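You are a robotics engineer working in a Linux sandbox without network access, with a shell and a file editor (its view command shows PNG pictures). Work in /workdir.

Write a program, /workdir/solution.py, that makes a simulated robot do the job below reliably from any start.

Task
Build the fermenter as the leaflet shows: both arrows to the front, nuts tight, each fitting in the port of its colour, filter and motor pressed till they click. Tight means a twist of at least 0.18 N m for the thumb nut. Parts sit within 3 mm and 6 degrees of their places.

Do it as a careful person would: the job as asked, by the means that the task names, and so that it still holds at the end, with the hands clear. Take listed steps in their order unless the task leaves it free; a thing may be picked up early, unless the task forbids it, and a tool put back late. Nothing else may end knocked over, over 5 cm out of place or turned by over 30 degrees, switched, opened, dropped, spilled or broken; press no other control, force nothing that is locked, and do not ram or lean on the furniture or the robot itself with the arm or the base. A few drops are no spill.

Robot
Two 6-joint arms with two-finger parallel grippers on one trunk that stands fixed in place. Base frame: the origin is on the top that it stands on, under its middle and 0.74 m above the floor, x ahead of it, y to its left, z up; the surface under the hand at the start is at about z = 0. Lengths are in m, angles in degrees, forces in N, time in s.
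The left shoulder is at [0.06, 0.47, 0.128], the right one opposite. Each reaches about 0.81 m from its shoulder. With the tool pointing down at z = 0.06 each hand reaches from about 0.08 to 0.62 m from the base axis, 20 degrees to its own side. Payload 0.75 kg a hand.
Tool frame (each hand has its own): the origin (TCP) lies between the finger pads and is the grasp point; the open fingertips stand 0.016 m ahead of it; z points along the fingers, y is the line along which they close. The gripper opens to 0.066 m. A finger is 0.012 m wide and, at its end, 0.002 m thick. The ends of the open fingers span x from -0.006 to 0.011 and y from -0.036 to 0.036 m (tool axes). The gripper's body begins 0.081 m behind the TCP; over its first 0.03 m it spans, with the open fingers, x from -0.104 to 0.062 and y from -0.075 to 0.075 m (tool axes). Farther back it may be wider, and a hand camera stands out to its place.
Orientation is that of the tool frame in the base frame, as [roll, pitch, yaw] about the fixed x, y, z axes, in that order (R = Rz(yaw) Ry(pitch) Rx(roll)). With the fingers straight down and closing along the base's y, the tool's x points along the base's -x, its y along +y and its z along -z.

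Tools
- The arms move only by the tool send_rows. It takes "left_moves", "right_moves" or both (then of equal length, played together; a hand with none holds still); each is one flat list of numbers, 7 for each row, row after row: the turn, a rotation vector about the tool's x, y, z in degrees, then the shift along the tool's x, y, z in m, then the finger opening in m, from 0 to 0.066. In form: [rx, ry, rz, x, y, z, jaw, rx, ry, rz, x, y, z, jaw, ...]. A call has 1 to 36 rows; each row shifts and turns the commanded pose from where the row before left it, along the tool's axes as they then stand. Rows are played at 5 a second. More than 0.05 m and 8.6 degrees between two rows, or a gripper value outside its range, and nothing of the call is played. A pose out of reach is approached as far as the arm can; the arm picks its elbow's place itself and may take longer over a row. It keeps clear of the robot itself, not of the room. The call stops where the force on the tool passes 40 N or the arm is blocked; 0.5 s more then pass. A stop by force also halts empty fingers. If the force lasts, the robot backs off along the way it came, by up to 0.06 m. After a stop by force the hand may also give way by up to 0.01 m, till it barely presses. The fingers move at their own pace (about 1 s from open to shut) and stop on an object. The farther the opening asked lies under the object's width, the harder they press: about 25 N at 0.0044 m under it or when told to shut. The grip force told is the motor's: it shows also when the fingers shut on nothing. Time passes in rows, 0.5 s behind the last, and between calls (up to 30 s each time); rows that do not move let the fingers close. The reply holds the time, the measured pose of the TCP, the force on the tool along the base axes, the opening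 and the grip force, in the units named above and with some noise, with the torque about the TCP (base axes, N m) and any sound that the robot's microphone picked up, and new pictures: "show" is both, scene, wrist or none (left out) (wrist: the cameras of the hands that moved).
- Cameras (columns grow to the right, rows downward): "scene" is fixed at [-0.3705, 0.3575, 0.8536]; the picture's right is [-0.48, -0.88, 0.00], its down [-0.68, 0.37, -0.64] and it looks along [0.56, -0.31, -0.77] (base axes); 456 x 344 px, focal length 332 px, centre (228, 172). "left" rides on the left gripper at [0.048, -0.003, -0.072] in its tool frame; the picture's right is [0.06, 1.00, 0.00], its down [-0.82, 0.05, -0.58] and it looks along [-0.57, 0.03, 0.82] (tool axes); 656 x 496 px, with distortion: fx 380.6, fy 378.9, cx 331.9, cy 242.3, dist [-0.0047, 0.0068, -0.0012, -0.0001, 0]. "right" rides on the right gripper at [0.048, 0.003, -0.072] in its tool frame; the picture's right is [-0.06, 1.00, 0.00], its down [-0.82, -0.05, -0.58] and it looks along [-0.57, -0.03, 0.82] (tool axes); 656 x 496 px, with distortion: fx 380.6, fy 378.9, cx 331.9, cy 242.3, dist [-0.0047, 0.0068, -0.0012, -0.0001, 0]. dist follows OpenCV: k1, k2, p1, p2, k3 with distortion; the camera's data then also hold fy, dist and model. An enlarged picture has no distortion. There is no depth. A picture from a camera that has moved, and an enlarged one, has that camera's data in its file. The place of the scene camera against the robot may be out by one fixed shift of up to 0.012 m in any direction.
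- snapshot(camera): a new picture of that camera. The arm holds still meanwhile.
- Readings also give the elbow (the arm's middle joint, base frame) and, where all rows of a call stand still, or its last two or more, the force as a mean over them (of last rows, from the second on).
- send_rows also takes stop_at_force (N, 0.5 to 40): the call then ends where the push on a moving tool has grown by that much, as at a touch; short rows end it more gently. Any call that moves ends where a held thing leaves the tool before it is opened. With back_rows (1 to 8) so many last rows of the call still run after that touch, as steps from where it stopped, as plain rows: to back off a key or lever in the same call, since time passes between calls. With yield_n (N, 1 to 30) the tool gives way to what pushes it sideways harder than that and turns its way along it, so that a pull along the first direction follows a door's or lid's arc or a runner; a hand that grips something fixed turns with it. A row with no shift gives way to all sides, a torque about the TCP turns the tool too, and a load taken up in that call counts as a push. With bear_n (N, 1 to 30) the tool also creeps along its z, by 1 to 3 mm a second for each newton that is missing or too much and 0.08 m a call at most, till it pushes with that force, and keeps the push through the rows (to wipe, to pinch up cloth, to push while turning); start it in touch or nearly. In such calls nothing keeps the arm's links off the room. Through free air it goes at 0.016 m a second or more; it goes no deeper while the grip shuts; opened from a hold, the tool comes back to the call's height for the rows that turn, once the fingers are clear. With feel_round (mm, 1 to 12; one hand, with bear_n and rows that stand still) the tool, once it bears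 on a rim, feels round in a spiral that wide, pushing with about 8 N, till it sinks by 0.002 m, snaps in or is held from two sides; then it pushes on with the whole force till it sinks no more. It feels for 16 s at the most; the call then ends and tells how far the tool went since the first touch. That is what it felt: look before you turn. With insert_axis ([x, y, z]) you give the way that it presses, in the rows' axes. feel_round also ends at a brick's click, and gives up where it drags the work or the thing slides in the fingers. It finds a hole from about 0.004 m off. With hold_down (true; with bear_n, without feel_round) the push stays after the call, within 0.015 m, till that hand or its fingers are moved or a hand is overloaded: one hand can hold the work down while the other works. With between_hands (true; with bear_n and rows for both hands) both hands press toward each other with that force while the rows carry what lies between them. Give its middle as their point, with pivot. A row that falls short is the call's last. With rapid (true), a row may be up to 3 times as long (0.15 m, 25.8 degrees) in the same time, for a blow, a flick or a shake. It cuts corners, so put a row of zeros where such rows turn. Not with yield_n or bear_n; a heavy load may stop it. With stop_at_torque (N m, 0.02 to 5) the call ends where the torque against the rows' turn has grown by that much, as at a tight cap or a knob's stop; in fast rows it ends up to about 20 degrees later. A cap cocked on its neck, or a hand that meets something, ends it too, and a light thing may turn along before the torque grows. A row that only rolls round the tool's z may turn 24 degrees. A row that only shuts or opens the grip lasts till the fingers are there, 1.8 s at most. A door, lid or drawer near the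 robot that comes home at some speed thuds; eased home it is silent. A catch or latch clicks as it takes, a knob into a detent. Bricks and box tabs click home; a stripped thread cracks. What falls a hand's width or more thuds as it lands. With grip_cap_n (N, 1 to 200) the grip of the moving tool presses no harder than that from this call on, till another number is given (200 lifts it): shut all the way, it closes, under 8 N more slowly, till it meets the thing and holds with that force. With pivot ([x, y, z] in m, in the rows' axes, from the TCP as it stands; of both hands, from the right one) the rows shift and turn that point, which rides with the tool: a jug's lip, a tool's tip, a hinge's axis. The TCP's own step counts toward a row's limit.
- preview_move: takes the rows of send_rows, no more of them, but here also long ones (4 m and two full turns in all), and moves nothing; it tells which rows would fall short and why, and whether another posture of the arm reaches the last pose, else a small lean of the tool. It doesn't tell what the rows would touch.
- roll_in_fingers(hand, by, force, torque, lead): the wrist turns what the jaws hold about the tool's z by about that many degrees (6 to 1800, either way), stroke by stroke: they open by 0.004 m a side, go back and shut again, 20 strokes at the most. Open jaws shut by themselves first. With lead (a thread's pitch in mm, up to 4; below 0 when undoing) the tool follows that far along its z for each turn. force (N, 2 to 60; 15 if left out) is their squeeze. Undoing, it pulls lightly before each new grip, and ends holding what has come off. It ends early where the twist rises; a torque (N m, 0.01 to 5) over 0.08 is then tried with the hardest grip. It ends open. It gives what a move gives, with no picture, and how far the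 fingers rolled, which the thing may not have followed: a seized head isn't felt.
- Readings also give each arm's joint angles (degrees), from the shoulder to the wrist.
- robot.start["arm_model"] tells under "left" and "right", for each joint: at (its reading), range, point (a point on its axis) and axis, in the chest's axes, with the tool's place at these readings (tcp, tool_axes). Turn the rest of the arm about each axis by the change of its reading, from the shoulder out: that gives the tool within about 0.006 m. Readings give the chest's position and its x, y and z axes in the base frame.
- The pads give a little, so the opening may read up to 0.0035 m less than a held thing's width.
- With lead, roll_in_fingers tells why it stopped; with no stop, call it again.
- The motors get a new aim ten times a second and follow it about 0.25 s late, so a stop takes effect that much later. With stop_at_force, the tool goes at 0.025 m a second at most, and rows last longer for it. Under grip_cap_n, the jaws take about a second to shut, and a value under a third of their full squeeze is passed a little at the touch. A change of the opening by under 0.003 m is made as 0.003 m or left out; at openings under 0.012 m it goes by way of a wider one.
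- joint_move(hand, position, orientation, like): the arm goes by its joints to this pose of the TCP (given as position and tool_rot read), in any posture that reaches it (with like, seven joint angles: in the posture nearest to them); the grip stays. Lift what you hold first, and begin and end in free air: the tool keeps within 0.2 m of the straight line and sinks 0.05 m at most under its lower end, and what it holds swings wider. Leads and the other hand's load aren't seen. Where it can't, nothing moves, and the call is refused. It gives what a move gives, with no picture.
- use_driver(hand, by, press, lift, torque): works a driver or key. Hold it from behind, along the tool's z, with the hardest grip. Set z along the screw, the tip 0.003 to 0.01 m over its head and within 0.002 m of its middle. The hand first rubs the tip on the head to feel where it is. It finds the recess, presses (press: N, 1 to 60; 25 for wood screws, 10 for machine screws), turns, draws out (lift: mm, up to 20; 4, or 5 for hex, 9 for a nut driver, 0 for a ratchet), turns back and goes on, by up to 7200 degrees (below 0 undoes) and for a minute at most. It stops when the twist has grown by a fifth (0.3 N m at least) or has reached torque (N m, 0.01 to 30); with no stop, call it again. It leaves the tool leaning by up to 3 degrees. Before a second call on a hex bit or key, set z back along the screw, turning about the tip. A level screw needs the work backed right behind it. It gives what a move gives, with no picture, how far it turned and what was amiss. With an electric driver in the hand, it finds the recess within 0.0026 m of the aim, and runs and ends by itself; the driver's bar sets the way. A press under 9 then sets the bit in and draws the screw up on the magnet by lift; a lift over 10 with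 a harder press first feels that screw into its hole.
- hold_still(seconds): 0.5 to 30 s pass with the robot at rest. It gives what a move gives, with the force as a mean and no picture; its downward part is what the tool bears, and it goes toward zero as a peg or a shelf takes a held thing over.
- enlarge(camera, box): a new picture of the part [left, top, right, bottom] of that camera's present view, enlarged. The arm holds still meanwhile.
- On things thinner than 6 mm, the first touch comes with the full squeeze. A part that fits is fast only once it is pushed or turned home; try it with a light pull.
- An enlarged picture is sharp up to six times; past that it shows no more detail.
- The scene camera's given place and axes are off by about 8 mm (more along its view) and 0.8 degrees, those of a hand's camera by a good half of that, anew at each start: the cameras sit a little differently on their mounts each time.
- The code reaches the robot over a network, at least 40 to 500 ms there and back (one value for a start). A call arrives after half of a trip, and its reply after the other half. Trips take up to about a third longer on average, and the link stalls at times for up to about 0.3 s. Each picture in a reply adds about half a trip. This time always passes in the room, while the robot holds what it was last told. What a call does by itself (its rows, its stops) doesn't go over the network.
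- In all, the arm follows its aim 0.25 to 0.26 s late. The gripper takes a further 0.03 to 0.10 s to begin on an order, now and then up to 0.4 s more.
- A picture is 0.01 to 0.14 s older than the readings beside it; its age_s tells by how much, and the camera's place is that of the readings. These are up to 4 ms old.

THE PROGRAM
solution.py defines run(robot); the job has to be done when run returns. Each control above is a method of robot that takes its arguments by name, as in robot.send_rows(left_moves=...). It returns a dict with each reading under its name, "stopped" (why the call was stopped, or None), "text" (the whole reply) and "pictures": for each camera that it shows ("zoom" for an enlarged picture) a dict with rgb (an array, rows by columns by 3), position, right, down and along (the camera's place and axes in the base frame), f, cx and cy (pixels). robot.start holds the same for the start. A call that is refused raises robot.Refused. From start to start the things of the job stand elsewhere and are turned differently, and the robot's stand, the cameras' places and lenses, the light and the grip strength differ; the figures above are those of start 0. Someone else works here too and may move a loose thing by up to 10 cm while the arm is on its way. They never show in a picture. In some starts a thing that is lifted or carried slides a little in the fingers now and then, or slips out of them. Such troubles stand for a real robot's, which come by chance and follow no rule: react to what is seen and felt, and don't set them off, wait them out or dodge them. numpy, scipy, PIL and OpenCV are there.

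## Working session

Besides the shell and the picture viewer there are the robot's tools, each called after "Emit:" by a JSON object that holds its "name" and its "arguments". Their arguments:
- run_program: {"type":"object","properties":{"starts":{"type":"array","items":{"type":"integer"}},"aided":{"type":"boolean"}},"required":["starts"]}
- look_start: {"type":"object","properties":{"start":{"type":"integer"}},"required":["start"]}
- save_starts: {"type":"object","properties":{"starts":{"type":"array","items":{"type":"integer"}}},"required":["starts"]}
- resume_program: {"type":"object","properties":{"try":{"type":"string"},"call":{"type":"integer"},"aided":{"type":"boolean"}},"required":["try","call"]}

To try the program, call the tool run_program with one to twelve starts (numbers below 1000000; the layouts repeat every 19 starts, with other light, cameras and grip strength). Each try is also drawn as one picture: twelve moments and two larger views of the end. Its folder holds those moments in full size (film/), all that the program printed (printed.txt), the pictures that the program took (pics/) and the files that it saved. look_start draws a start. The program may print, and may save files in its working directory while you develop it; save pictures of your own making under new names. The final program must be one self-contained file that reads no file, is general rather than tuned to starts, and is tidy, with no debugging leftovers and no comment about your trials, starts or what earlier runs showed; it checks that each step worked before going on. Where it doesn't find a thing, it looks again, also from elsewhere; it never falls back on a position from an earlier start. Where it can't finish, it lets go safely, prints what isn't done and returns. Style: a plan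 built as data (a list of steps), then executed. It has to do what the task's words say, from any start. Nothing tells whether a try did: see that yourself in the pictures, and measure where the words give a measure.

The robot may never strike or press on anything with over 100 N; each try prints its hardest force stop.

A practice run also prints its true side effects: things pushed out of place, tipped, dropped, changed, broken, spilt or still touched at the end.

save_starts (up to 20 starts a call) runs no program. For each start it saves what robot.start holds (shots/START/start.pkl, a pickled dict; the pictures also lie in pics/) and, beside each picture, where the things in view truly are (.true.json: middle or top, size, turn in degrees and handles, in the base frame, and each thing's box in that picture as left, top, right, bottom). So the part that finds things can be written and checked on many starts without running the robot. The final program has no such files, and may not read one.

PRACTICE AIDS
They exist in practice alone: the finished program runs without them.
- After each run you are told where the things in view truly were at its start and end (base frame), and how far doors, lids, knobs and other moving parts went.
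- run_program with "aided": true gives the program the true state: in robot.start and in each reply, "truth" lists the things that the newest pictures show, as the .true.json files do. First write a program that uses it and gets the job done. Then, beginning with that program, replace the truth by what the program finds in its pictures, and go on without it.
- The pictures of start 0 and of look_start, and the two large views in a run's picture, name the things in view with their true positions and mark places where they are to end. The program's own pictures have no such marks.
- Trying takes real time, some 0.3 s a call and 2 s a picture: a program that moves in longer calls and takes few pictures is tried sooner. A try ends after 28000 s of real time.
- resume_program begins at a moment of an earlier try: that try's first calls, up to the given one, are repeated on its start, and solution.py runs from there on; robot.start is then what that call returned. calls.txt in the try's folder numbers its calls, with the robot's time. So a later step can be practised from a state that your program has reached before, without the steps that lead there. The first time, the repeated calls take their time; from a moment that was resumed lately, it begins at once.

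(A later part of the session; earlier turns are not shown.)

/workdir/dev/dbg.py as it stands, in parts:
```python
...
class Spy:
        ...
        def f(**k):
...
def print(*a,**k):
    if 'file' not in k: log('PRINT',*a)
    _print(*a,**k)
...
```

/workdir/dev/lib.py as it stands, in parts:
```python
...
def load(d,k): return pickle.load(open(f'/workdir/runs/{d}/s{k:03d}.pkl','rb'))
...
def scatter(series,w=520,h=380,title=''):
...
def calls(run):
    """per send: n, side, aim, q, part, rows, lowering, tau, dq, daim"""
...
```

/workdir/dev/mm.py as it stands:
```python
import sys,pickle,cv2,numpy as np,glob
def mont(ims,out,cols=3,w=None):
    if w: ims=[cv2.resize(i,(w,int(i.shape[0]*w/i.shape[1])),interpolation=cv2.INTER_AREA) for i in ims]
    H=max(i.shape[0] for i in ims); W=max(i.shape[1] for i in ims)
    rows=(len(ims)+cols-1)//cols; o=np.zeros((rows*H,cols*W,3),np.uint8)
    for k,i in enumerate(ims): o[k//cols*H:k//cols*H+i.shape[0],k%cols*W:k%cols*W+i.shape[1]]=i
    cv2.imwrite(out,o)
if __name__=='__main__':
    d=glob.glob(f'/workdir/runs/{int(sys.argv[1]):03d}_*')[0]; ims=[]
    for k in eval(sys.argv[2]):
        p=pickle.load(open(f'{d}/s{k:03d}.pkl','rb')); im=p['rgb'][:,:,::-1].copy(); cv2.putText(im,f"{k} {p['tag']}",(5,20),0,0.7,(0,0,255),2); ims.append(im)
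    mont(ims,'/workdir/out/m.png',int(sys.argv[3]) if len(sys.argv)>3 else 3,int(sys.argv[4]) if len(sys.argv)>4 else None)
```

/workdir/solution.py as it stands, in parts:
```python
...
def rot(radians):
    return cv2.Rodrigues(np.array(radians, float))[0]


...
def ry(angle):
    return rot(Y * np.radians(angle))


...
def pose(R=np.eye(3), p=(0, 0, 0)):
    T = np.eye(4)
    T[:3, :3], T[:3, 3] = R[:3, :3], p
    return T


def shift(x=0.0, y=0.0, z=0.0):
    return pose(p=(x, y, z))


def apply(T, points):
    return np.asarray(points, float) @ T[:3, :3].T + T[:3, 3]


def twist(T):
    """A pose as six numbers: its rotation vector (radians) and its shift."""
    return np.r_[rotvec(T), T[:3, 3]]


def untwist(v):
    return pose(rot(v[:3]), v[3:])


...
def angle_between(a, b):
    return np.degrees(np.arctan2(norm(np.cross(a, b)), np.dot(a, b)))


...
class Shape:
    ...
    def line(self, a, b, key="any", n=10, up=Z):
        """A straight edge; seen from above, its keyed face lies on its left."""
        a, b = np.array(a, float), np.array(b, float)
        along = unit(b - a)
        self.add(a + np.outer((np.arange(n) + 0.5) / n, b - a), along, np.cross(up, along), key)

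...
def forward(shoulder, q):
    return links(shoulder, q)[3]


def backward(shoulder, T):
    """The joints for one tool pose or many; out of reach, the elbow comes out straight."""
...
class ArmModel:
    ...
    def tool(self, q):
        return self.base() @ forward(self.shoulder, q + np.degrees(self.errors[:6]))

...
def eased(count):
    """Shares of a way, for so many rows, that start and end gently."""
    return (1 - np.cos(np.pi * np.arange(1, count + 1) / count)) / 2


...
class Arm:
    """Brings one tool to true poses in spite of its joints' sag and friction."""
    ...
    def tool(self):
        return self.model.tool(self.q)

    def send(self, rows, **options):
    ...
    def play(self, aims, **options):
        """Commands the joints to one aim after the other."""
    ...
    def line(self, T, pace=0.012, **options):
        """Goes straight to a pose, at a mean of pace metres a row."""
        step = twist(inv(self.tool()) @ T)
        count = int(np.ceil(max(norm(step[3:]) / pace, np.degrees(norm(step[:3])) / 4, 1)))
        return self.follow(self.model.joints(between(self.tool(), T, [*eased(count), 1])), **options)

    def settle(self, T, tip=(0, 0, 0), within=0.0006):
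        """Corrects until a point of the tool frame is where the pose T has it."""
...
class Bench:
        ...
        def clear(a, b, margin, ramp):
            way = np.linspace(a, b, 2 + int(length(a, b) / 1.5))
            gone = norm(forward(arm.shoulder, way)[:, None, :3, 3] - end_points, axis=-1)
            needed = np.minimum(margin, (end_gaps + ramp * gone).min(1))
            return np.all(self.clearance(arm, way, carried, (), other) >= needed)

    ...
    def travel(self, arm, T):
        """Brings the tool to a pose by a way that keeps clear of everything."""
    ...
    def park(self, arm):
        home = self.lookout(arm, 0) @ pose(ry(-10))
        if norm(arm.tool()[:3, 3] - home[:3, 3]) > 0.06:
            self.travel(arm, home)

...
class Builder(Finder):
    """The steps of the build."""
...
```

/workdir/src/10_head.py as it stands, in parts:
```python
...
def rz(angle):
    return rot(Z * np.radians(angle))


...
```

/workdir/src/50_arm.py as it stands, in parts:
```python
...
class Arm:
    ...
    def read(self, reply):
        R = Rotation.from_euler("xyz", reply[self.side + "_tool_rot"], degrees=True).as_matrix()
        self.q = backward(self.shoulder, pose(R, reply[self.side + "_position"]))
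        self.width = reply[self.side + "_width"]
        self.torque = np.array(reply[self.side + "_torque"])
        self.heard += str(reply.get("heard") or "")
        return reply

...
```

View /workdir/out/m.png

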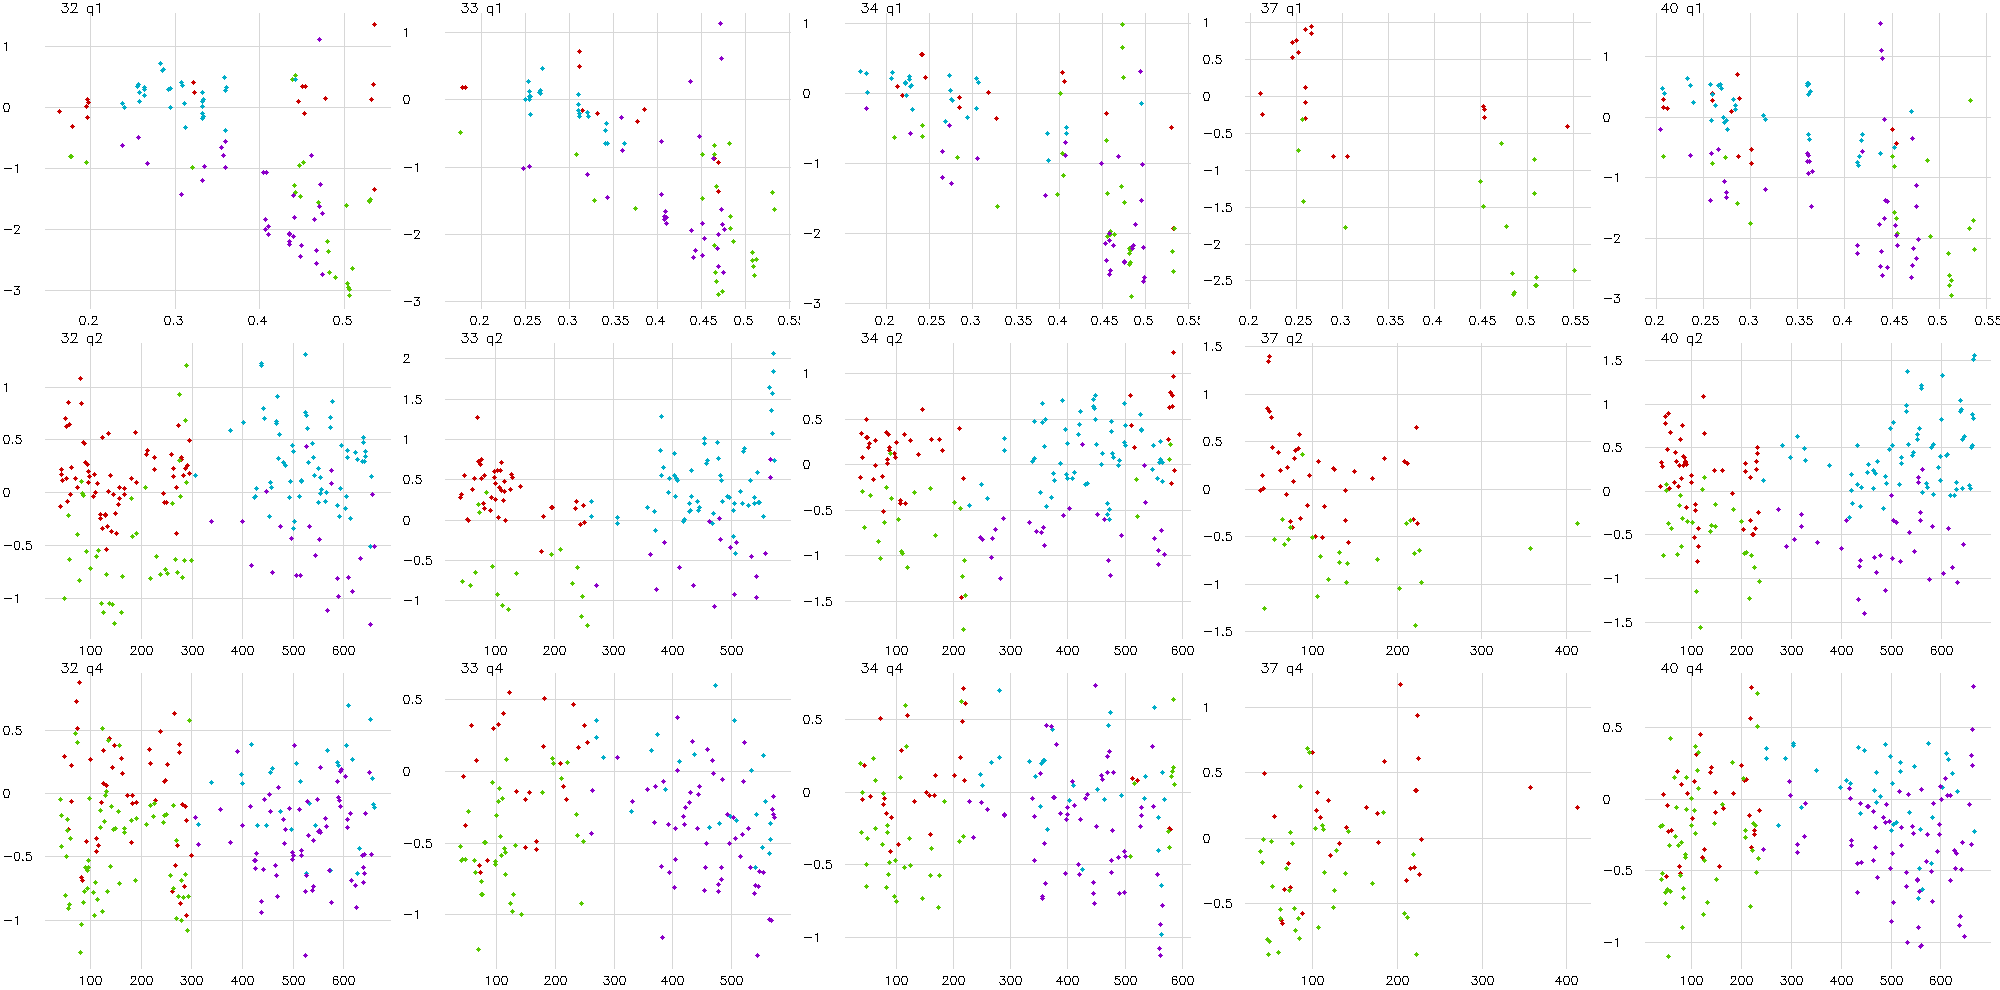

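```bash
cd /workdir && cat > dev/t6.py <<'E'
exec(open('/workdir/dev/lib.py').read())
lo,hi=map(int,sys.argv[2].split('-')); f=lambda v:' '.join(f'{x:5.2f}' for x in np.clip(v,-99,99))
for x in calls(sys.argv[1]):
    if lo<=x.n<=hi: print(x.n,x.side[0],f'{x.rows:2d}','daim',f(x.daim[[0,1,2,4]]),'| dq',f(x.dq[[0,1,2,4]]),'| lag',f(x.lag[[0,1,2,4]]),'| F',np.round(rz(-x.q[0])@x.F).astype(int))
E
python3 dev/t6.py 027_start37 215-224; python3 dev/t6.py 027_start31 199-210;  python3 dev/t6.py 027_start32 116-137
```

```text
215 l  7 daim  0.00 -6.00 -2.47  8.27 | dq -0.08 -5.67 -2.08  8.16 | lag -0.16 -0.31 -0.33 -0.23 | F [ 1  0 -7]
216 l 21 daim -13.11 33.52 -81.29 -6.97 | dq -8.52  5.65 -44.66  3.52 | lag -4.75 27.55 -36.97 -10.73 | F [-9  1 -4]
217 l 21 daim  0.00  0.00  0.00  0.00 | dq -4.80 27.97 -36.12 -10.26 | lag  0.05 -0.42 -0.85 -0.47 | F [-17   0  -4]
219 l  3 daim  0.20 -1.84  4.60 -4.11 | dq  0.02 -0.20  4.08 -4.46 | lag  0.23 -2.06 -0.32 -0.12 | F [21  0  4]
220 l  2 daim  0.28 -0.46 -1.00  1.30 | dq  0.29 -0.03 -0.64  1.40 | lag  0.22 -2.50 -0.68 -0.23 | F [ 5 -1 -6]
221 l  2 daim  0.00  1.12 -1.37  1.04 | dq -0.01  0.06 -0.61  0.45 | lag  0.23 -1.44 -1.44  0.37 | F [-2  0 -5]
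222 l  4 daim -0.16 -1.93  5.23 -4.85 | dq -0.01 -1.00  3.15 -3.59 | lag  0.08 -2.36  0.65 -0.89 | F [22  0  4]
223 l  5 daim  0.11  1.84 -1.01  2.09 | dq -0.02 -0.19  0.17  0.83 | lag  0.21 -0.33 -0.52  0.36 | F [-9 -1  0]
224 l  5 daim -0.02  0.20  0.45  1.19 | dq  0.17  0.02  0.29  0.61 | lag  0.02 -0.16 -0.36  0.94 | F [-2 -1  2]
199 l 26 daim -22.59 32.24 -77.74 -11.96 | dq -12.80 11.73 -51.91  0.38 | lag -9.92 19.78 -26.13 -12.75 | F [-11   0  -4]
200 l 25 daim  0.00  0.00  0.00  0.00 | dq -9.73 20.47 -25.83 -12.22 | lag -0.19 -0.68 -0.30 -0.53 | F [-18   0  -6]
202 l  3 daim  0.80  6.26 -10.64 10.22 | dq  0.51  6.56 -11.21 10.49 | lag  0.11 -0.99  0.27 -0.79 | F [-20   0  -6]
203 l  2 daim  0.22 -1.36  0.79 -0.30 | dq  0.19 -0.20  1.46 -1.20 | lag  0.14 -2.14 -0.41  0.11 | F [21  0  3]
204 l  2 daim  0.06 -0.21 -1.29  1.28 | dq -0.01  0.06 -1.11  1.62 | lag  0.21 -2.42 -0.59 -0.23 | F [ 6 -1 -5]
205 l  2 daim  0.00  1.42 -1.46  0.86 | dq  0.05  0.02 -0.43  0.17 | lag  0.16 -1.02 -1.62  0.47 | F [-5  0 -6]
206 l  2 daim  0.00  0.22 -0.37  0.14 | dq  0.03  0.12 -0.65  0.18 | lag  0.13 -0.92 -1.33  0.43 | F [-11   0  -7]
207 l  2 daim  0.00 -1.23  1.67 -1.07 | dq -0.03 -0.08  0.97 -0.55 | lag  0.16 -2.07 -0.63 -0.09 | F [26  0  5]
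208 l  4 daim  0.00 -1.36  5.33 -4.49 | dq  0.06 -1.44  4.82 -4.16 | lag  0.10 -2.00 -0.11 -0.42 | F [24 -1  4]
209 l  5 daim  0.06  1.42 -0.05  1.04 | dq -0.03 -0.25  0.63 -0.47 | lag  0.20 -0.32 -0.80  1.10 | F [-7  1 -6]
210 l  5 daim -0.03 -1.33 -0.03 -1.09 | dq  0.04  0.25 -0.75  0.57 | lag  0.12 -1.91 -0.08 -0.56 | F [-5  0 -6]
116 l  6 daim  0.07 -4.88 -3.24  7.93 | dq  0.04 -4.56 -2.76  7.62 | lag  0.12 -0.99 -0.55 -0.41 | F [ 1  0 -8]
117 l 14 daim -9.91 17.30 -52.24 35.63 | dq -9.90 15.81 -51.87 35.16 | lag  0.10  0.51 -0.92  0.06 | F [-4  0  1]
119 l  4 daim  0.37 -1.61  4.97 -4.86 | dq  0.16  0.12  4.25 -4.54 | lag  0.31 -1.22 -0.21 -0.27 | F [14 -1  3]
120 l  2 daim  0.20 -0.88  0.50 -0.35 | dq  0.24 -0.64  0.54 -0.49 | lag  0.27 -1.46 -0.24 -0.13 | F [15 -1  1]
121 l  2 daim  0.00 -0.12 -0.62  0.54 | dq -0.01  0.01 -0.09  0.48 | lag  0.28 -1.60 -0.77 -0.07 | F [ 2  0 -5]
122 l  2 daim  0.00  1.03 -0.63  0.43 | dq -0.03 -0.01 -0.35  0.14 | lag  0.31 -0.55 -1.05  0.22 | F [-6 -1 -5]
123 l  5 daim  0.00 -0.89  3.58 -3.65 | dq  0.04 -0.50  2.01 -2.50 | lag  0.27 -0.95  0.52 -0.93 | F [10  0  9]
124 l  5 daim -0.00  1.08 -0.63  1.18 | dq  0.06 -0.16  0.24 -0.27 | lag  0.21  0.30 -0.34  0.52 | F [-5  0  3]
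125 l  5 daim  0.06  0.14  0.48 -0.20 | dq -0.01  0.06 -0.09  0.23 | lag  0.28  0.38  0.22  0.08 | F [ 7  0 13]
126 l  4 daim -0.10 -0.59 -5.67  4.86 | dq  0.14  0.03 -4.32  4.60 | lag  0.04 -0.24 -1.13  0.34 | F [-8  0 -6]
128 l  4 daim -0.15  0.24  2.92 -2.76 | dq -0.15 -0.02  2.00 -2.20 | lag  0.04  0.03 -0.21 -0.22 | F [2 0 4]
129 l  2 daim -0.05 -0.92  1.24 -1.17 | dq  0.05  0.02  1.25 -1.37 | lag -0.05 -0.90 -0.22 -0.02 | F [10  0  4]
130 l  2 daim -0.09 -0.17  0.11  0.26 | dq -0.11 -0.04  0.43 -0.08 | lag -0.04 -1.04 -0.54  0.32 | F [ 7  1 -1]
131 l  2 daim  0.13  0.96 -1.09  0.58 | dq -0.05  0.11 -0.85  0.84 | lag  0.14 -0.19 -0.78  0.06 | F [-10   0  -6]
132 l  2 daim  0.10  0.08  0.00 -0.32 | dq -0.04 -0.05  0.02 -0.27 | lag  0.28 -0.06 -0.80  0.02 | F [-4  0 -1]
133 l  2 daim  0.10 -0.95  0.80 -0.29 | dq  0.10 -0.04  0.33 -0.18 | lag  0.28 -0.97 -0.32 -0.09 | F [11  0  3]
134 l  5 daim  0.00  1.31  2.31 -2.45 | dq  0.03 -0.18  1.43 -1.77 | lag  0.24  0.51  0.56 -0.77 | F [ 3  0 17]
135 l  5 daim -0.01  0.04 -0.34  0.91 | dq -0.02 -0.14  0.21 -0.28 | lag  0.26  0.70  0.01  0.42 | F [ 1  0 10]
136 l  5 daim -0.02  0.15  0.46 -0.21 | dq -0.00  0.07 -0.09  0.12 | lag  0.24  0.78  0.56  0.10 | F [ 6  0 15]
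137 l  4 daim  0.00 -0.41 -5.93  5.12 | dq  0.05  0.26 -4.32  4.79 | lag  0.19  0.11 -1.05  0.43 | F [-13   0  -6]
```

```bash
cd /workdir && cat > /tmp/x.py <<'E'

def run(robot):
    np.set_printoptions(linewidth=200, suppress=True)
    b=Builder(robot); arm=b.arms[0]
    T=pose(rz(-30)@ry(180),arm.shoulder*(1,1,0)+rz(-30)@(0.42,0,0.33))
    T=pose(rz(-70)@ry(180),arm.shoulder*(1,1,0)+rz(-70)@(0.42,0,0.25))
    b.travel(arm,T)
    def step(tag,rows):
        rows=np.array(rows,float); C=forward(arm.shoulder,arm.aim)
        for r in rows: C=C@pose(rot(np.radians(r[:3])),r[3:])
        arm.aim=backward(arm.shoulder,C); q=arm.q; r=arm.send(rows)
        print(tag,'dq',(arm.q-q)[[1,2,4]].round(2),'lag',(arm.aim-arm.q)[[1,2,4]].round(2),'tw',(twist(inv(forward(arm.shoulder,arm.q))@C)[[1,3,5]]*[57.3,1e3,1e3]).round(2),'F',(rz(-arm.q[0])@r['left_contact_force'])[[0,2]].round(0))
    z=[0]*6
    step('z',[z]*2); step('z10',[z]*10)
    for i in range(8): step('p.25',[[0,.25,0,0,0,0],z])
    step('z10',[z]*10); step('z30',[z]*30)
    for i in range(8): step('m.25',[[0,-.25,0,0,0,0],z])
    step('z10',[z]*10)
    for i in range(3): step('roll',[[0,0,1,0,0,0],[0,0,-1,0,0,0],z])
    step('p2',[[0,2,0,0,0,0],z]); step('z10',[z]*10)
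    for i in range(3): step('ydith',[[0,0,0,0,0.0005,0],[0,0,0,0,-0.0005,0]]*2+[z])
    step('m2',[[0,-.25,0,0,0,0]]*8+[z]); step('z10',[z]*10)
E
cat src/*.py /tmp/x.py > solution.py
```

```text
(no output)
```

Emit:
{"name": "run_program", "arguments": {"starts": [31]}}

```text
start 31: the program ran to its end; ended at 57 s after 32 calls; force stops 0; side effects: none; picture: runs/028_start31/film.png
truly, at the start (base frame, m): stirrer shaft middle [0.196, 0.166, 0.073], turned -47.0 degrees; head plate middle [0.037, 0.25, 0.017], turned -99.0 degrees; acidity probe middle [0.353, -0.384, 0.082], turned -83.0 degrees; oxygen probe middle [0.346, -0.33, 0.082], turned -83.0 degrees; temperature probe middle [0.29, -0.337, 0.084], turned -83.0 degrees; air pipe middle [0.284, -0.282, 0.079], turned -83.0 degrees; condenser middle [0.339, -0.275, 0.131], turned -83.0 degrees; thumb nut middle [0.151, 0.304, 0.009], turned -18.0 degrees; thumb nut middle [0.201, 0.284, 0.009], turned -112.0 degrees; air filter middle [0.297, -0.391, 0.122], turned 97.0 degrees; stirrer motor middle [0.055, -0.258, 0.018], turned -122.0 degrees; probe holder middle [0.318, -0.333, 0.057], turned -83.0 degrees; reagent jar cap middle [0.548, 0.56, 0.098], turned -75.0 degrees; reagent jar middle [0.548, 0.56, 0.052], turned -75.0 degrees; fermenter stand middle [0.168, -0.05, 0.079], turned -90.0 degrees
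truly, at the end (base frame, m): stirrer shaft middle [0.196, 0.166, 0.073], turned -47.0 degrees; head plate middle [0.037, 0.25, 0.017], turned -99.0 degrees; acidity probe middle [0.353, -0.384, 0.082], turned -83.0 degrees; oxygen probe middle [0.346, -0.33, 0.082], turned -83.0 degrees; temperature probe middle [0.29, -0.337, 0.084], turned -83.0 degrees; air pipe middle [0.284, -0.282, 0.079], turned -83.0 degrees; condenser middle [0.339, -0.275, 0.131], turned -83.0 degrees; thumb nut middle [0.151, 0.304, 0.009], turned -18.0 degrees; thumb nut middle [0.201, 0.284, 0.009], turned -112.0 degrees; air filter middle [0.297, -0.391, 0.122], turned 97.0 degrees; stirrer motor middle [0.055, -0.258, 0.018], turned -122.0 degrees; fermenter stand middle [0.168, -0.05, 0.079], turned -90.0 degrees; probe holder middle [0.318, -0.333, 0.057], turned -83.0 degrees; leaflet middle [0.438, 0.093, 0.133], turned -77.0 degrees
2.]
z10 dq [0. 0. 0.] lag [-0.33 -0.72 -0.13] tw [-1.18 -1.66 -6.2 ] F [-7. -2.]
p.25 dq [0. 0. 0.] lag [-0.14 -0.99  0.21] tw [-0.93 -1.66 -6.2 ] F [-7. -3.]
p.25 dq [ 0.24 -0.09  0.15] lag [-0.19 -1.18  0.39] tw [-0.98 -1.41 -7.51] F [-10.  -5.]
p.25 dq [ 0.5  -0.69  0.59] lag [-0.49 -0.77  0.13] tw [-1.13 -0.46 -7.6 ] F [-12.  -7.]
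p.25 dq [0. 0. 0.] lag [-0.3  -1.05  0.46] tw [-0.88 -0.46 -7.6 ] F [-11.  -7.]
p.25 dq [ 0.01 -0.02  0.2 ] lag [-0.12 -1.31  0.59] tw [-0.83 -1.07 -7.62] F [-11.  -5.]
p.25 dq [ 0.29 -0.4   0.5 ] lag [-0.22 -1.19  0.42] tw [-0.98 -1.06 -7.72] F [-12.  -5.]
p.25 dq [ 0.3  -0.57  0.58] lag [-0.32 -0.89  0.18] tw [-1.03 -0.87 -6.92] F [-12.  -6.]
p.25 dq [0. 0. 0.] lag [-0.13 -1.17  0.51] tw [-0.78 -0.87 -6.92] F [-12.  -6.]
z10 dq [0. 0. 0.] lag [-0.13 -1.17  0.51] tw [-0.78 -0.87 -6.92] F [-12.  -7.]
z30 dq [ 0.02 -0.03  0.01] lag [-0.15 -1.14  0.5 ] tw [-0.78 -0.77 -6.92] F [-12.  -6.]
m.25 dq [0. 0. 0.] lag [-0.34 -0.86  0.17] tw [-1.03 -0.77 -6.92] F [-11.  -7.]
m.25 dq [0. 0. 0.] lag [-0.54 -0.58 -0.16] tw [-1.28 -0.77 -6.92] F [-8. -4.]
m.25 dq [0. 0. 0.] lag [-0.73 -0.31 -0.5 ] tw [-1.53 -0.77 -6.92] F [-5. -2.]
m.25 dq [-0.03  0.08 -0.55] lag [-0.89 -0.11 -0.28] tw [-1.28  0.79 -7.08] F [4. 5.]
m.25 dq [0. 0. 0.] lag [-1.08  0.16 -0.62] tw [-1.53  0.79 -7.08] F [4. 4.]
m.25 dq [ 0.04  0.57 -0.72] lag [-1.32 -0.13 -0.23] tw [ -1.68   1.85 -10.37] F [11.  5.]
m.25 dq [-0.07  0.51 -0.53] lag [-1.44 -0.37 -0.03] tw [ -1.83   2.16 -12.46] F [13.  5.]
m.25 dq [0. 0. 0.] lag [-1.63 -0.09 -0.36] tw [ -2.08   2.16 -12.46] F [13.  5.]
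z10 dq [0. 0. 0.] lag [-1.63 -0.09 -0.36] tw [ -2.08   2.16 -12.46] F [13.  4.]
roll dq [ 0.03 -0.04 -0.08] lag [-1.66 -0.05 -0.28] tw [ -1.98   2.61 -12.46] F [11.  3.]
roll dq [ 0. -0. -0.] lag [-1.66 -0.05 -0.27] tw [ -1.98   2.62 -12.46] F [9. 3.]
roll dq [-0.02  0.12 -0.1 ] lag [-1.65 -0.17 -0.17] tw [ -1.98   2.63 -12.96] F [9. 2.]
p2 dq [ 0.01 -1.04  1.93] lag [-0.11 -1.32  0.55] tw [-0.88 -1.13 -7.64] F [-9. -5.]
z10 dq [0. 0. 0.] lag [-0.11 -1.32  0.55] tw [-0.88 -1.13 -7.64] F [-10.  -5.]
ydith dq [0. 0. 0.] lag [-0.11 -1.32  0.55] tw [-0.88 -1.13 -7.64] F [-11.  -6.]
ydith dq [0. 0. 0.] lag [-0.11 -1.32  0.55] tw [-0.88 -1.13 -7.64] F [-12.  -7.]
ydith dq [0. 0. 0.] lag [-0.11 -1.32  0.55] tw [-0.88 -1.13 -7.64] F [-11.  -6.]
m2 dq [ 0.02  0.73 -1.55] lag [-1.68  0.14 -0.55] tw [ -2.08   2.25 -11.56] F [6. 3.]
z10 dq [0. 0. 0.] lag [-1.68  0.14 -0.55] tw [ -2.08   2.25 -11.56] F [8. 2.]
```

```bash
cd /workdir && cat > /tmp/x.py <<'E'

def run(robot):
    import pickle
    b=Builder(robot); out=[]
    for arm in b.arms:
      s=-np.sign(arm.shoulder[1])
      for r,z,tilt in ((0.2,0.22,0),(0.32,0.22,0),(0.44,0.22,0),(0.6,0.22,30)):
        T=pose(rz(80*s)@ry(180-tilt),arm.shoulder*(1,1,0)+rz(80*s)@(r,0,z))
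        b.travel(arm,T); a0=arm.aim.copy()
        for d in (2,2.5,3,3.2,2.6,2.2,1.8,1,0,-.3,-.5,2):
            aim=a0+d*np.array([1,-1,1,1,1,1])
            aims=arm.aim+np.outer([*eased(3),1,1,1,1],aim-arm.aim); aims[-3::-2,5]+=0.7
            q=arm.q; rr=arm.play(aims); out.append((arm.side,r,d,arm.aim,arm.q,arm.q-q,rr[arm.side+'_contact_force']))
      b.park(arm)
    pickle.dump(out,open('o.pkl','wb'))
E
cat src/*.py /tmp/x.py > solution.py
```

```text
(no output)
```

Emit:
{"name": "run_program", "arguments": {"starts": [31,32,37]}}

```text
start 31: the program ran to its end; ended at 242 s after 108 calls; force stops 0; side effects: none; picture: runs/029_start31/film.png
truly, at the start (base frame, m): stirrer shaft middle [0.196, 0.166, 0.073], turned -47.0 degrees; head plate middle [0.037, 0.25, 0.017], turned -99.0 degrees; acidity probe middle [0.353, -0.384, 0.082], turned -83.0 degrees; oxygen probe middle [0.346, -0.33, 0.082], turned -83.0 degrees; temperature probe middle [0.29, -0.337, 0.084], turned -83.0 degrees; air pipe middle [0.284, -0.282, 0.079], turned -83.0 degrees; condenser middle [0.339, -0.275, 0.131], turned -83.0 degrees; thumb nut middle [0.151, 0.304, 0.009], turned -18.0 degrees; thumb nut middle [0.201, 0.284, 0.009], turned -112.0 degrees; air filter middle [0.297, -0.391, 0.122], turned 97.0 degrees; stirrer motor middle [0.055, -0.258, 0.018], turned -122.0 degrees; probe holder middle [0.318, -0.333, 0.057], turned -83.0 degrees; reagent jar cap middle [0.548, 0.56, 0.098], turned -75.0 degrees; reagent jar middle [0.548, 0.56, 0.052], turned -75.0 degrees; fermenter stand middle [0.168, -0.05, 0.079], turned -90.0 degrees
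truly, at the end (base frame, m): stirrer shaft middle [0.196, 0.166, 0.073], turned -47.0 degrees; head plate middle [0.037, 0.25, 0.017], turned -99.0 degrees; acidity probe middle [0.353, -0.384, 0.082], turned -83.0 degrees; oxygen probe middle [0.346, -0.33, 0.082], turned -83.0 degrees; temperature probe middle [0.29, -0.337, 0.084], turned -83.0 degrees; air pipe middle [0.284, -0.282, 0.079], turned -83.0 degrees; condenser middle [0.339, -0.275, 0.131], turned -83.0 degrees; thumb nut middle [0.151, 0.304, 0.009], turned -18.0 degrees; thumb nut middle [0.201, 0.284, 0.009], turned -112.0 degrees; air filter middle [0.297, -0.391, 0.122], turned 97.0 degrees; stirrer motor middle [0.055, -0.258, 0.018], turned -122.0 degrees; probe holder middle [0.318, -0.333, 0.057], turned -83.0 degrees; reagent jar cap middle [0.548, 0.56, 0.098], turned -75.0 degrees; reagent jar middle [0.548, 0.56, 0.052], turned -75.0 degrees

start 32: the program ran to its end; ended at 271 s after 108 calls; force stops 0; side effects: none; picture: runs/029_start32/film.png
truly, at the start (base frame, m): stirrer shaft middle [0.259, 0.384, 0.073], turned 176.0 degrees; head plate middle [0.054, 0.272, 0.017], turned 170.0 degrees; acidity probe middle [0.304, -0.307, 0.082], turned -67.0 degrees; oxygen probe middle [0.283, -0.256, 0.082], turned -67.0 degrees; temperature probe middle [0.231, -0.278, 0.084], turned -67.0 degrees; air pipe middle [0.209, -0.228, 0.079], turned -67.0 degrees; condenser middle [0.261, -0.206, 0.131], turned -67.0 degrees; thumb nut middle [0.188, 0.174, 0.009], turned -106.0 degrees; thumb nut middle [0.337, 0.166, 0.009], turned -173.0 degrees; air filter middle [0.253, -0.329, 0.122], turned 113.0 degrees; stirrer motor middle [0.01, -0.248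, 0.018], turned 104.0 degrees; fermenter stand middle [0.168, -0.05, 0.079], turned -90.0 degrees; probe holder middle [0.257, -0.267, 0.057], turned -67.0 degrees; leaflet middle [0.51, 0.163, 0.133], turned -92.0 degrees
truly, at the end (base frame, m): stirrer shaft middle [0.259, 0.384, 0.073], turned 176.0 degrees; head plate middle [0.054, 0.272, 0.017], turned 170.0 degrees; acidity probe middle [0.304, -0.307, 0.082], turned -67.0 degrees; oxygen probe middle [0.283, -0.256, 0.082], turned -67.0 degrees; temperature probe middle [0.231, -0.278, 0.084], turned -67.0 degrees; air pipe middle [0.209, -0.228, 0.079], turned -67.0 degrees; condenser middle [0.261, -0.206, 0.131], turned -67.0 degrees; thumb nut middle [0.188, 0.174, 0.009], turned -106.0 degrees; thumb nut middle [0.337, 0.166, 0.009], turned -173.0 degrees; air filter middle [0.253, -0.329, 0.122], turned 113.0 degrees; stirrer motor middle [0.01, -0.248, 0.018], turned 104.0 degrees; probe holder middle [0.257, -0.267, 0.057], turned -67.0 degrees; reagent jar cap middle [0.548, 0.56, 0.098], turned -75.0 degrees; reagent jar middle [0.548, 0.56, 0.052], turned -75.0 degrees

start 37: the program ran to its end; ended at 230 s after 108 calls; force stops 0; side effects: none; picture: runs/029_start37/film.png
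truly, at the start (base frame, m): stirrer shaft middle [0.237, 0.17, 0.073], turned -19.0 degrees; head plate middle [0.007, 0.201, 0.017], turned -75.0 degrees; acidity probe middle [0.336, -0.366, 0.082], turned -55.0 degrees; oxygen probe middle [0.305, -0.321, 0.082], turned -55.0 degrees; temperature probe middle [0.259, -0.353, 0.084], turned -55.0 degrees; air pipe middle [0.227, -0.308, 0.079], turned -55.0 degrees; condenser middle [0.273, -0.276, 0.131], turned -55.0 degrees; thumb nut middle [0.153, 0.299, 0.009], turned 162.0 degrees; thumb nut middle [0.242, 0.286, 0.009], turned -148.0 degrees; air filter middle [0.291, -0.398, 0.122], turned 125.0 degrees; stirrer motor middle [0.006, -0.214, 0.018], turned -126.0 degrees; reagent jar cap middle [0.548, 0.56, 0.098], turned -75.0 degrees; probe holder middle [0.282, -0.337, 0.057], turned -55.0 degrees; leaflet middle [0.435, 0.264, 0.133], turned -89.0 degrees; reagent jar middle [0.548, 0.56, 0.052], turned -75.0 degrees; glass slide carton middle [0.548, -0.63, 0.014], turned -83.0 degrees
truly, at the end (base frame, m): stirrer shaft middle [0.237, 0.17, 0.073], turned -19.0 degrees; head plate middle [0.007, 0.201, 0.017], turned -75.0 degrees; acidity probe middle [0.336, -0.366, 0.082], turned -55.0 degrees; oxygen probe middle [0.305, -0.321, 0.082], turned -55.0 degrees; temperature probe middle [0.259, -0.353, 0.084], turned -55.0 degrees; air pipe middle [0.227, -0.308, 0.079], turned -55.0 degrees; condenser middle [0.273, -0.276, 0.131], turned -55.0 degrees; thumb nut middle [0.153, 0.299, 0.009], turned 162.0 degrees; thumb nut middle [0.242, 0.286, 0.009], turned -148.0 degrees; air filter middle [0.291, -0.398, 0.122], turned 125.0 degrees; stirrer motor middle [0.006, -0.214, 0.018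], turned -126.0 degrees; probe holder middle [0.282, -0.337, 0.057], turned -55.0 degrees; leaflet middle [0.435, 0.264, 0.133], turned -89.0 degrees; reagent jar cap middle [0.548, 0.56, 0.098], turned -75.0 degrees; reagent jar middle [0.548, 0.56, 0.052], turned -75.0 degrees
```

```bash
cd /workdir && cat > dev/t7.py <<'E'
exec(open('/workdir/dev/lib.py').read())
ims=[]
D=[pickle.load(open(f,'rb')) for f in sorted(glob.glob('/workdir/runs/029*/o.pkl'))]
for k in range(6):
    S=[]
    for o in D:
        for side in ('left','right'):
            c=[x for x in o if x[0]==side]; S.append((np.arange(len(c))+0.1*len(S),np.array([(x[3]-x[4])[k] for x in c])))
    ims.append(scatter(S,660,450,f'lag q{k}'))
mont(ims,'/workdir/out/m.png',3,660)
E
python3 dev/t7.py
```

```text
(no output)
```

View /workdir/out/m.png

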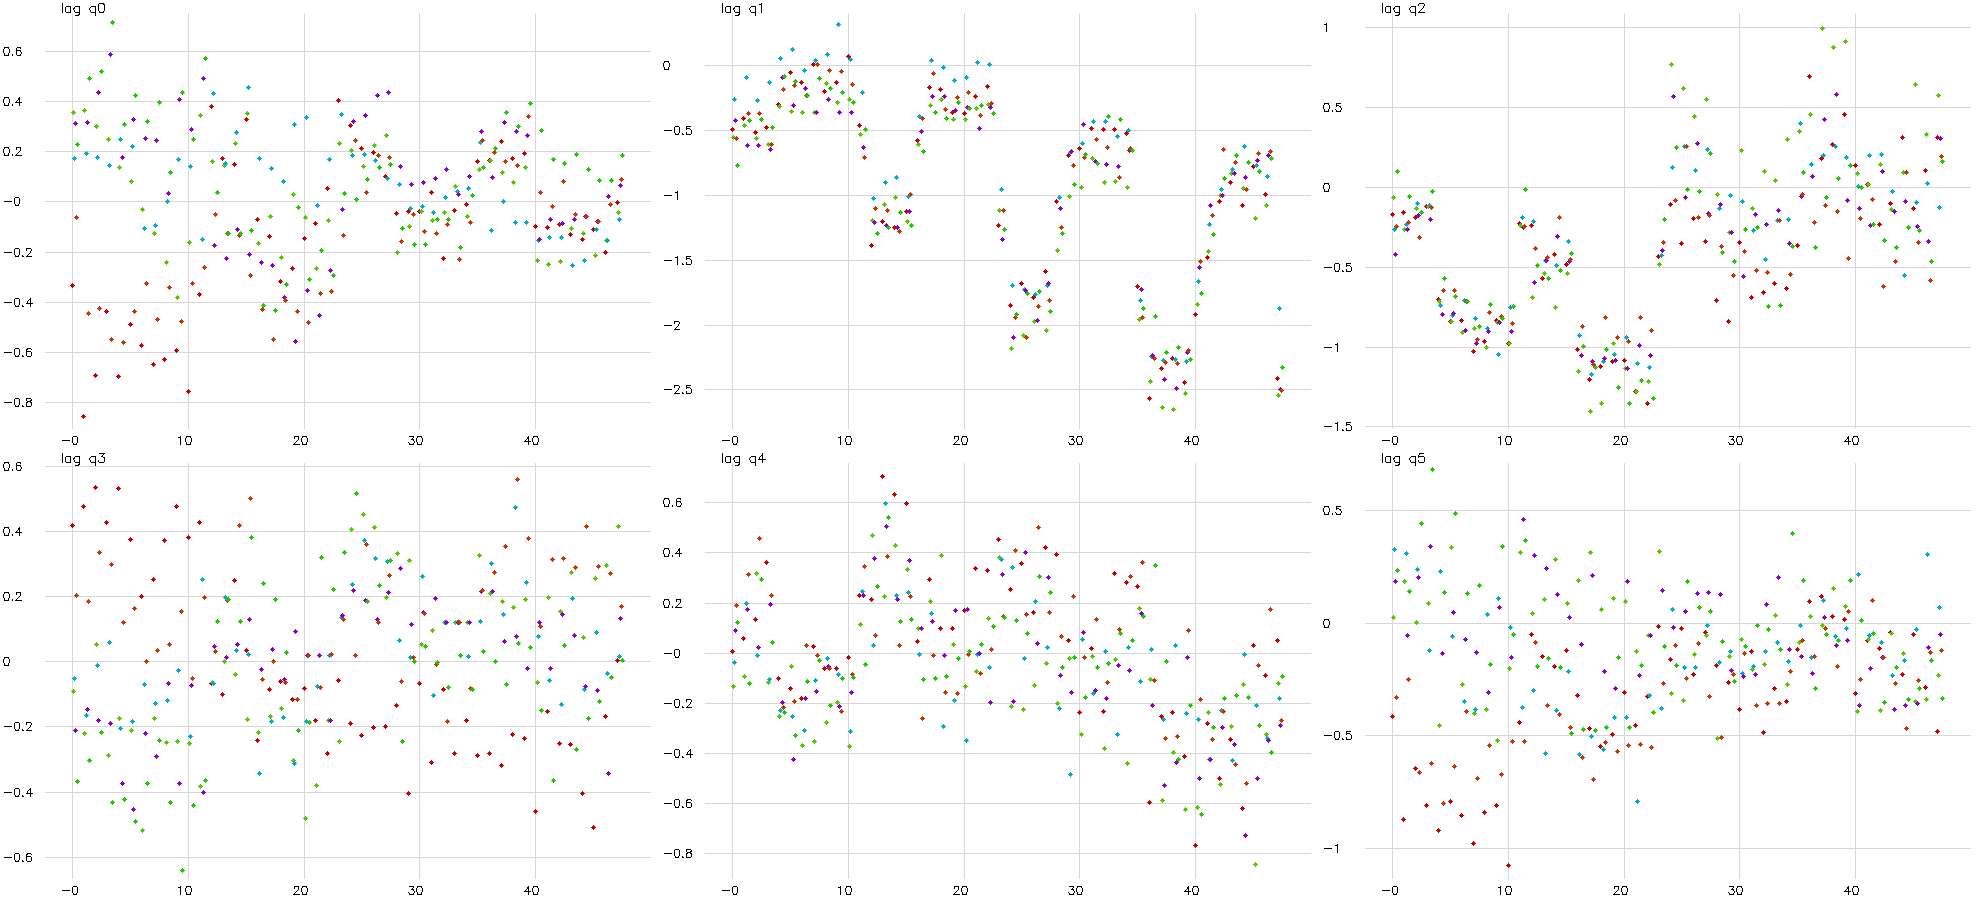

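```bash
cd /workdir && cat > /tmp/x.py <<'E'

def run(robot):
    np.set_printoptions(linewidth=200, suppress=True)
    b=Builder(robot); arm=b.arms[0]; s=-1
    for r,z,tilt in ((0.26,0.22,0),(0.44,0.22,0)):
      for name,w in (('none',[0]),('1x4',[1,-1,1,-1,0]),('2x1',[2,0]),('2x2',[2,-2,0]),('1.5x6',[1.5,-1.5]*3+[0]),('5x2',[4,-4,0])):
        T=pose(rz(80*s)@ry(180-tilt),arm.shoulder*(1,1,0)+rz(80*s)@(r,0,z))
        b.travel(arm,T); rng=np.random.default_rng(1); L=[]
        for sign in (1,-1):
          L.append([])
          for i in range(8):
            aim=arm.aim+sign*np.array([1,-1,1,1,1,1])*(rng.uniform(0.15,0.9,6) if i else 2.5)
            aims=arm.aim+np.outer([*eased(2)]+[1]*len(w),aim-arm.aim); aims[-len(w):,5]+=w
            arm.play(aims); L[-1].append(arm.aim-arm.q)
        L=np.array(L)[:,1:]; m=L.mean(1)
        print(r,name,'sag',m.mean(0).round(2),'fr',((m[0]-m[1])/2).round(2),'sd',L.std(1).mean(0).round(2))
E
cat src/*.py /tmp/x.py > solution.py
```

```text
(no output)
```

Emit:
{"name": "run_program", "arguments": {"starts": [31]}}

```text
start 31: the program ran to its end; ended at 363 s after 204 calls; force stops 0; side effects: none; picture: runs/030_start31/film.png
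truly, at the start (base frame, m): stirrer shaft middle [0.196, 0.166, 0.073], turned -47.0 degrees; head plate middle [0.037, 0.25, 0.017], turned -99.0 degrees; acidity probe middle [0.353, -0.384, 0.082], turned -83.0 degrees; oxygen probe middle [0.346, -0.33, 0.082], turned -83.0 degrees; temperature probe middle [0.29, -0.337, 0.084], turned -83.0 degrees; air pipe middle [0.284, -0.282, 0.079], turned -83.0 degrees; condenser middle [0.339, -0.275, 0.131], turned -83.0 degrees; thumb nut middle [0.151, 0.304, 0.009], turned -18.0 degrees; thumb nut middle [0.201, 0.284, 0.009], turned -112.0 degrees; air filter middle [0.297, -0.391, 0.122], turned 97.0 degrees; stirrer motor middle [0.055, -0.258, 0.018], turned -122.0 degrees; probe holder middle [0.318, -0.333, 0.057], turned -83.0 degrees; reagent jar cap middle [0.548, 0.56, 0.098], turned -75.0 degrees; reagent jar middle [0.548, 0.56, 0.052], turned -75.0 degrees; fermenter stand middle [0.168, -0.05, 0.079], turned -90.0 degrees
truly, at the end (base frame, m): stirrer shaft middle [0.196, 0.166, 0.073], turned -47.0 degrees; head plate middle [0.037, 0.25, 0.017], turned -99.0 degrees; acidity probe middle [0.353, -0.384, 0.082], turned -83.0 degrees; oxygen probe middle [0.346, -0.33, 0.082], turned -83.0 degrees; temperature probe middle [0.29, -0.337, 0.084], turned -83.0 degrees; air pipe middle [0.284, -0.282, 0.079], turned -83.0 degrees; condenser middle [0.339, -0.275, 0.131], turned -83.0 degrees; thumb nut middle [0.151, 0.304, 0.009], turned -18.0 degrees; thumb nut middle [0.201, 0.284, 0.009], turned -112.0 degrees; air filter middle [0.297, -0.391, 0.122], turned 97.0 degrees; stirrer motor middle [0.055, -0.258, 0.018], turned -122.0 degrees; fermenter stand middle [0.168, -0.05, 0.079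], turned -90.0 degrees; probe holder middle [0.318, -0.333, 0.057], turned -83.0 degrees; leaflet middle [0.438, 0.093, 0.133], turned -77.0 degrees
0.26 none sag [-0.53 -0.5  -0.56  0.45  0.13 -0.56] fr [ 0.04 -0.32  0.39  0.15  0.19  0.03] sd [0.08 0.1  0.08 0.11 0.12 0.17]
0.26 1x4 sag [ 0.04 -0.02 -0.78 -0.03  0.21  0.18] fr [-0.04 -0.27  0.32  0.08  0.04 -0.19] sd [0.08 0.14 0.12 0.07 0.13 0.13]
0.26 2x1 sag [ 0.1  -0.74 -0.55 -0.04 -0.11 -0.28] fr [ 0.1  -0.34  0.4   0.01  0.06 -0.03] sd [0.13 0.08 0.11 0.06 0.13 0.2 ]
0.26 2x2 sag [ 0.13 -0.48 -0.85 -0.22 -0.08  0.6 ] fr [ 0.03 -0.24  0.34  0.03  0.05 -0.11] sd [0.08 0.07 0.08 0.08 0.08 0.19]
0.26 1.5x6 sag [ 0.19 -0.7  -0.82 -0.03  0.09  0.49] fr [ 0.03 -0.21  0.28  0.06  0.03 -0.1 ] sd [0.08 0.04 0.06 0.05 0.07 0.13]
0.26 5x2 sag [-0.05 -0.78 -0.47  0.03 -0.15  0.15] fr [ 0.08 -0.27  0.32  0.05  0.06 -0.09] sd [0.11 0.07 0.11 0.08 0.06 0.17]
0.44 none sag [-0.02 -1.24 -0.94  0.08  0.19  0.12] fr [ 0.19 -0.72  0.44  0.12  0.13  0.17] sd [0.07 0.13 0.16 0.1  0.14 0.15]
0.44 1x4 sag [ 0.23 -1.17 -0.6  -0.31  0.05  0.3 ] fr [ 0.13 -0.56  0.22  0.02  0.03  0.01] sd [0.05 0.08 0.11 0.07 0.09 0.1 ]
0.44 2x1 sag [ 0.24 -1.14 -0.33  0.14 -0.28 -0.18] fr [ 0.13 -0.57  0.2   0.05  0.1   0.01] sd [0.06 0.09 0.12 0.1  0.11 0.13]
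0.44 2x2 sag [ 0.15 -0.8  -0.95 -0.06  0.12  0.44] fr [ 0.11 -0.63  0.32  0.05 -0.01  0.03] sd [0.05 0.1  0.14 0.06 0.1  0.15]
0.44 1.5x6 sag [ 0.03 -0.98 -0.67  0.05 -0.11  0.35] fr [ 0.06 -0.59  0.23  0.07  0.01 -0.1 ] sd [0.06 0.08 0.12 0.09 0.11 0.16]
0.44 5x2 sag [ 0.18 -1.05 -0.55 -0.14 -0.22  0.63] fr [ 0.09 -0.6   0.23  0.07  0.02 -0.06] sd [0.09 0.07 0.09 0.09 0.09 0.09]
```

```bash
cd /workdir && cat > /tmp/x.py <<'E'

def run(robot):
    np.set_printoptions(linewidth=200, suppress=True)
    b=Builder(robot); arm=b.arms[0]; s=-1; F0=Arm.FRICTION.copy(); play=Arm.play; mode={}
    def dplay(self,aims,**k):
        mode['n']+=1
        if mode.get('d'):
            aims=np.vstack([aims,aims[-1],aims[-1]]); aims[:-1,5]+=mode['d']*(-1)**np.arange(len(aims)-1)
        return play(self,aims,**k)
    Arm.play=dplay
    def fric(self):
        if not mode.get('f'): return F0
        r=norm((apply(self.tool(),-0.12*Z)-self.shoulder)[:2])
        return np.array([0.25*r,1.75*(r-0.09),0.25 if mode.get('d') else 0.3,0.05,0.06])*mode['f']
    Arm.FRICTION=property(fric)
    def v0(T,tip):
        arm.line(shift(z=0.007)@T,0.006); arm.settle(shift(z=0.006)@T,tip); arm.line(shift(z=-0.002)@T,0.005,free=False)
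    def v1(T,tip):
        miss=lambda:apply(T,tip)-apply(arm.tool(),tip)
        arm.line(shift(z=0.012)@T,0.004)
        for _ in range(8):
            m=miss()
            if norm(m[:2])<0.0006 and 0.001<-m[2]<0.007: break
            h=-m[2]; goal=0.004 if h>0.007 or h<0.001 else h
            arm.line(shift(*m[:2],goal-h)@arm.tool(),0.004)
        arm.line(shift(*miss()-0.002*Z)@arm.tool(),0.003,free=False)
    res={}
    for r,tilt,tl in ((0.36,0,0.11),(0.46,0,0.02),(0.6,30,0.02)):
      for name,f,m in (('v0',v0,{}),('v1',v1,{}),('v1f',v1,dict(f=1)),('v1fd',v1,dict(f=1,d=0.8)),('v1.7d',v1,dict(f=0.7,d=0.8))):
        rng=np.random.default_rng(1); out=[]
        for i in range(8):
            mode.clear(); mode.update(m,n=0,d=0)
            T=pose(rz(80*s)@ry(180-tilt),arm.shoulder*(1,1,0)+rz(80*s)@(r,0,0.24))@pose(rz(rng.uniform(-60,60)*(tilt==0)))
            b.travel(arm,shift(*rng.uniform(-0.02,0.02,2),0.06)@T); b.travel(arm,shift(z=0.02)@T)
            T=T@untwist(rng.normal(size=6)*np.r_[[0.015]*3,[0.0015]*3]); tip=tl*Z
            mode.update(m,n=0); f(T,tip); d=rz(-80*s)@(apply(arm.tool(),tip)-apply(T,tip))*1000
            out.append([*d,angle_between(T[:3,2],arm.tool()[:3,2]),mode['n']])
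        o=np.array(out); print(r,name,'mean',o.mean(0).round(1),'rms',np.sqrt((o[:,:3]**2).mean(0)).round(2),'max',norm(o[:,:2],axis=1).max().round(1),file=open('o.txt','a'))
E
cat src/*.py /tmp/x.py > solution.py
```

```text
(no output)
```

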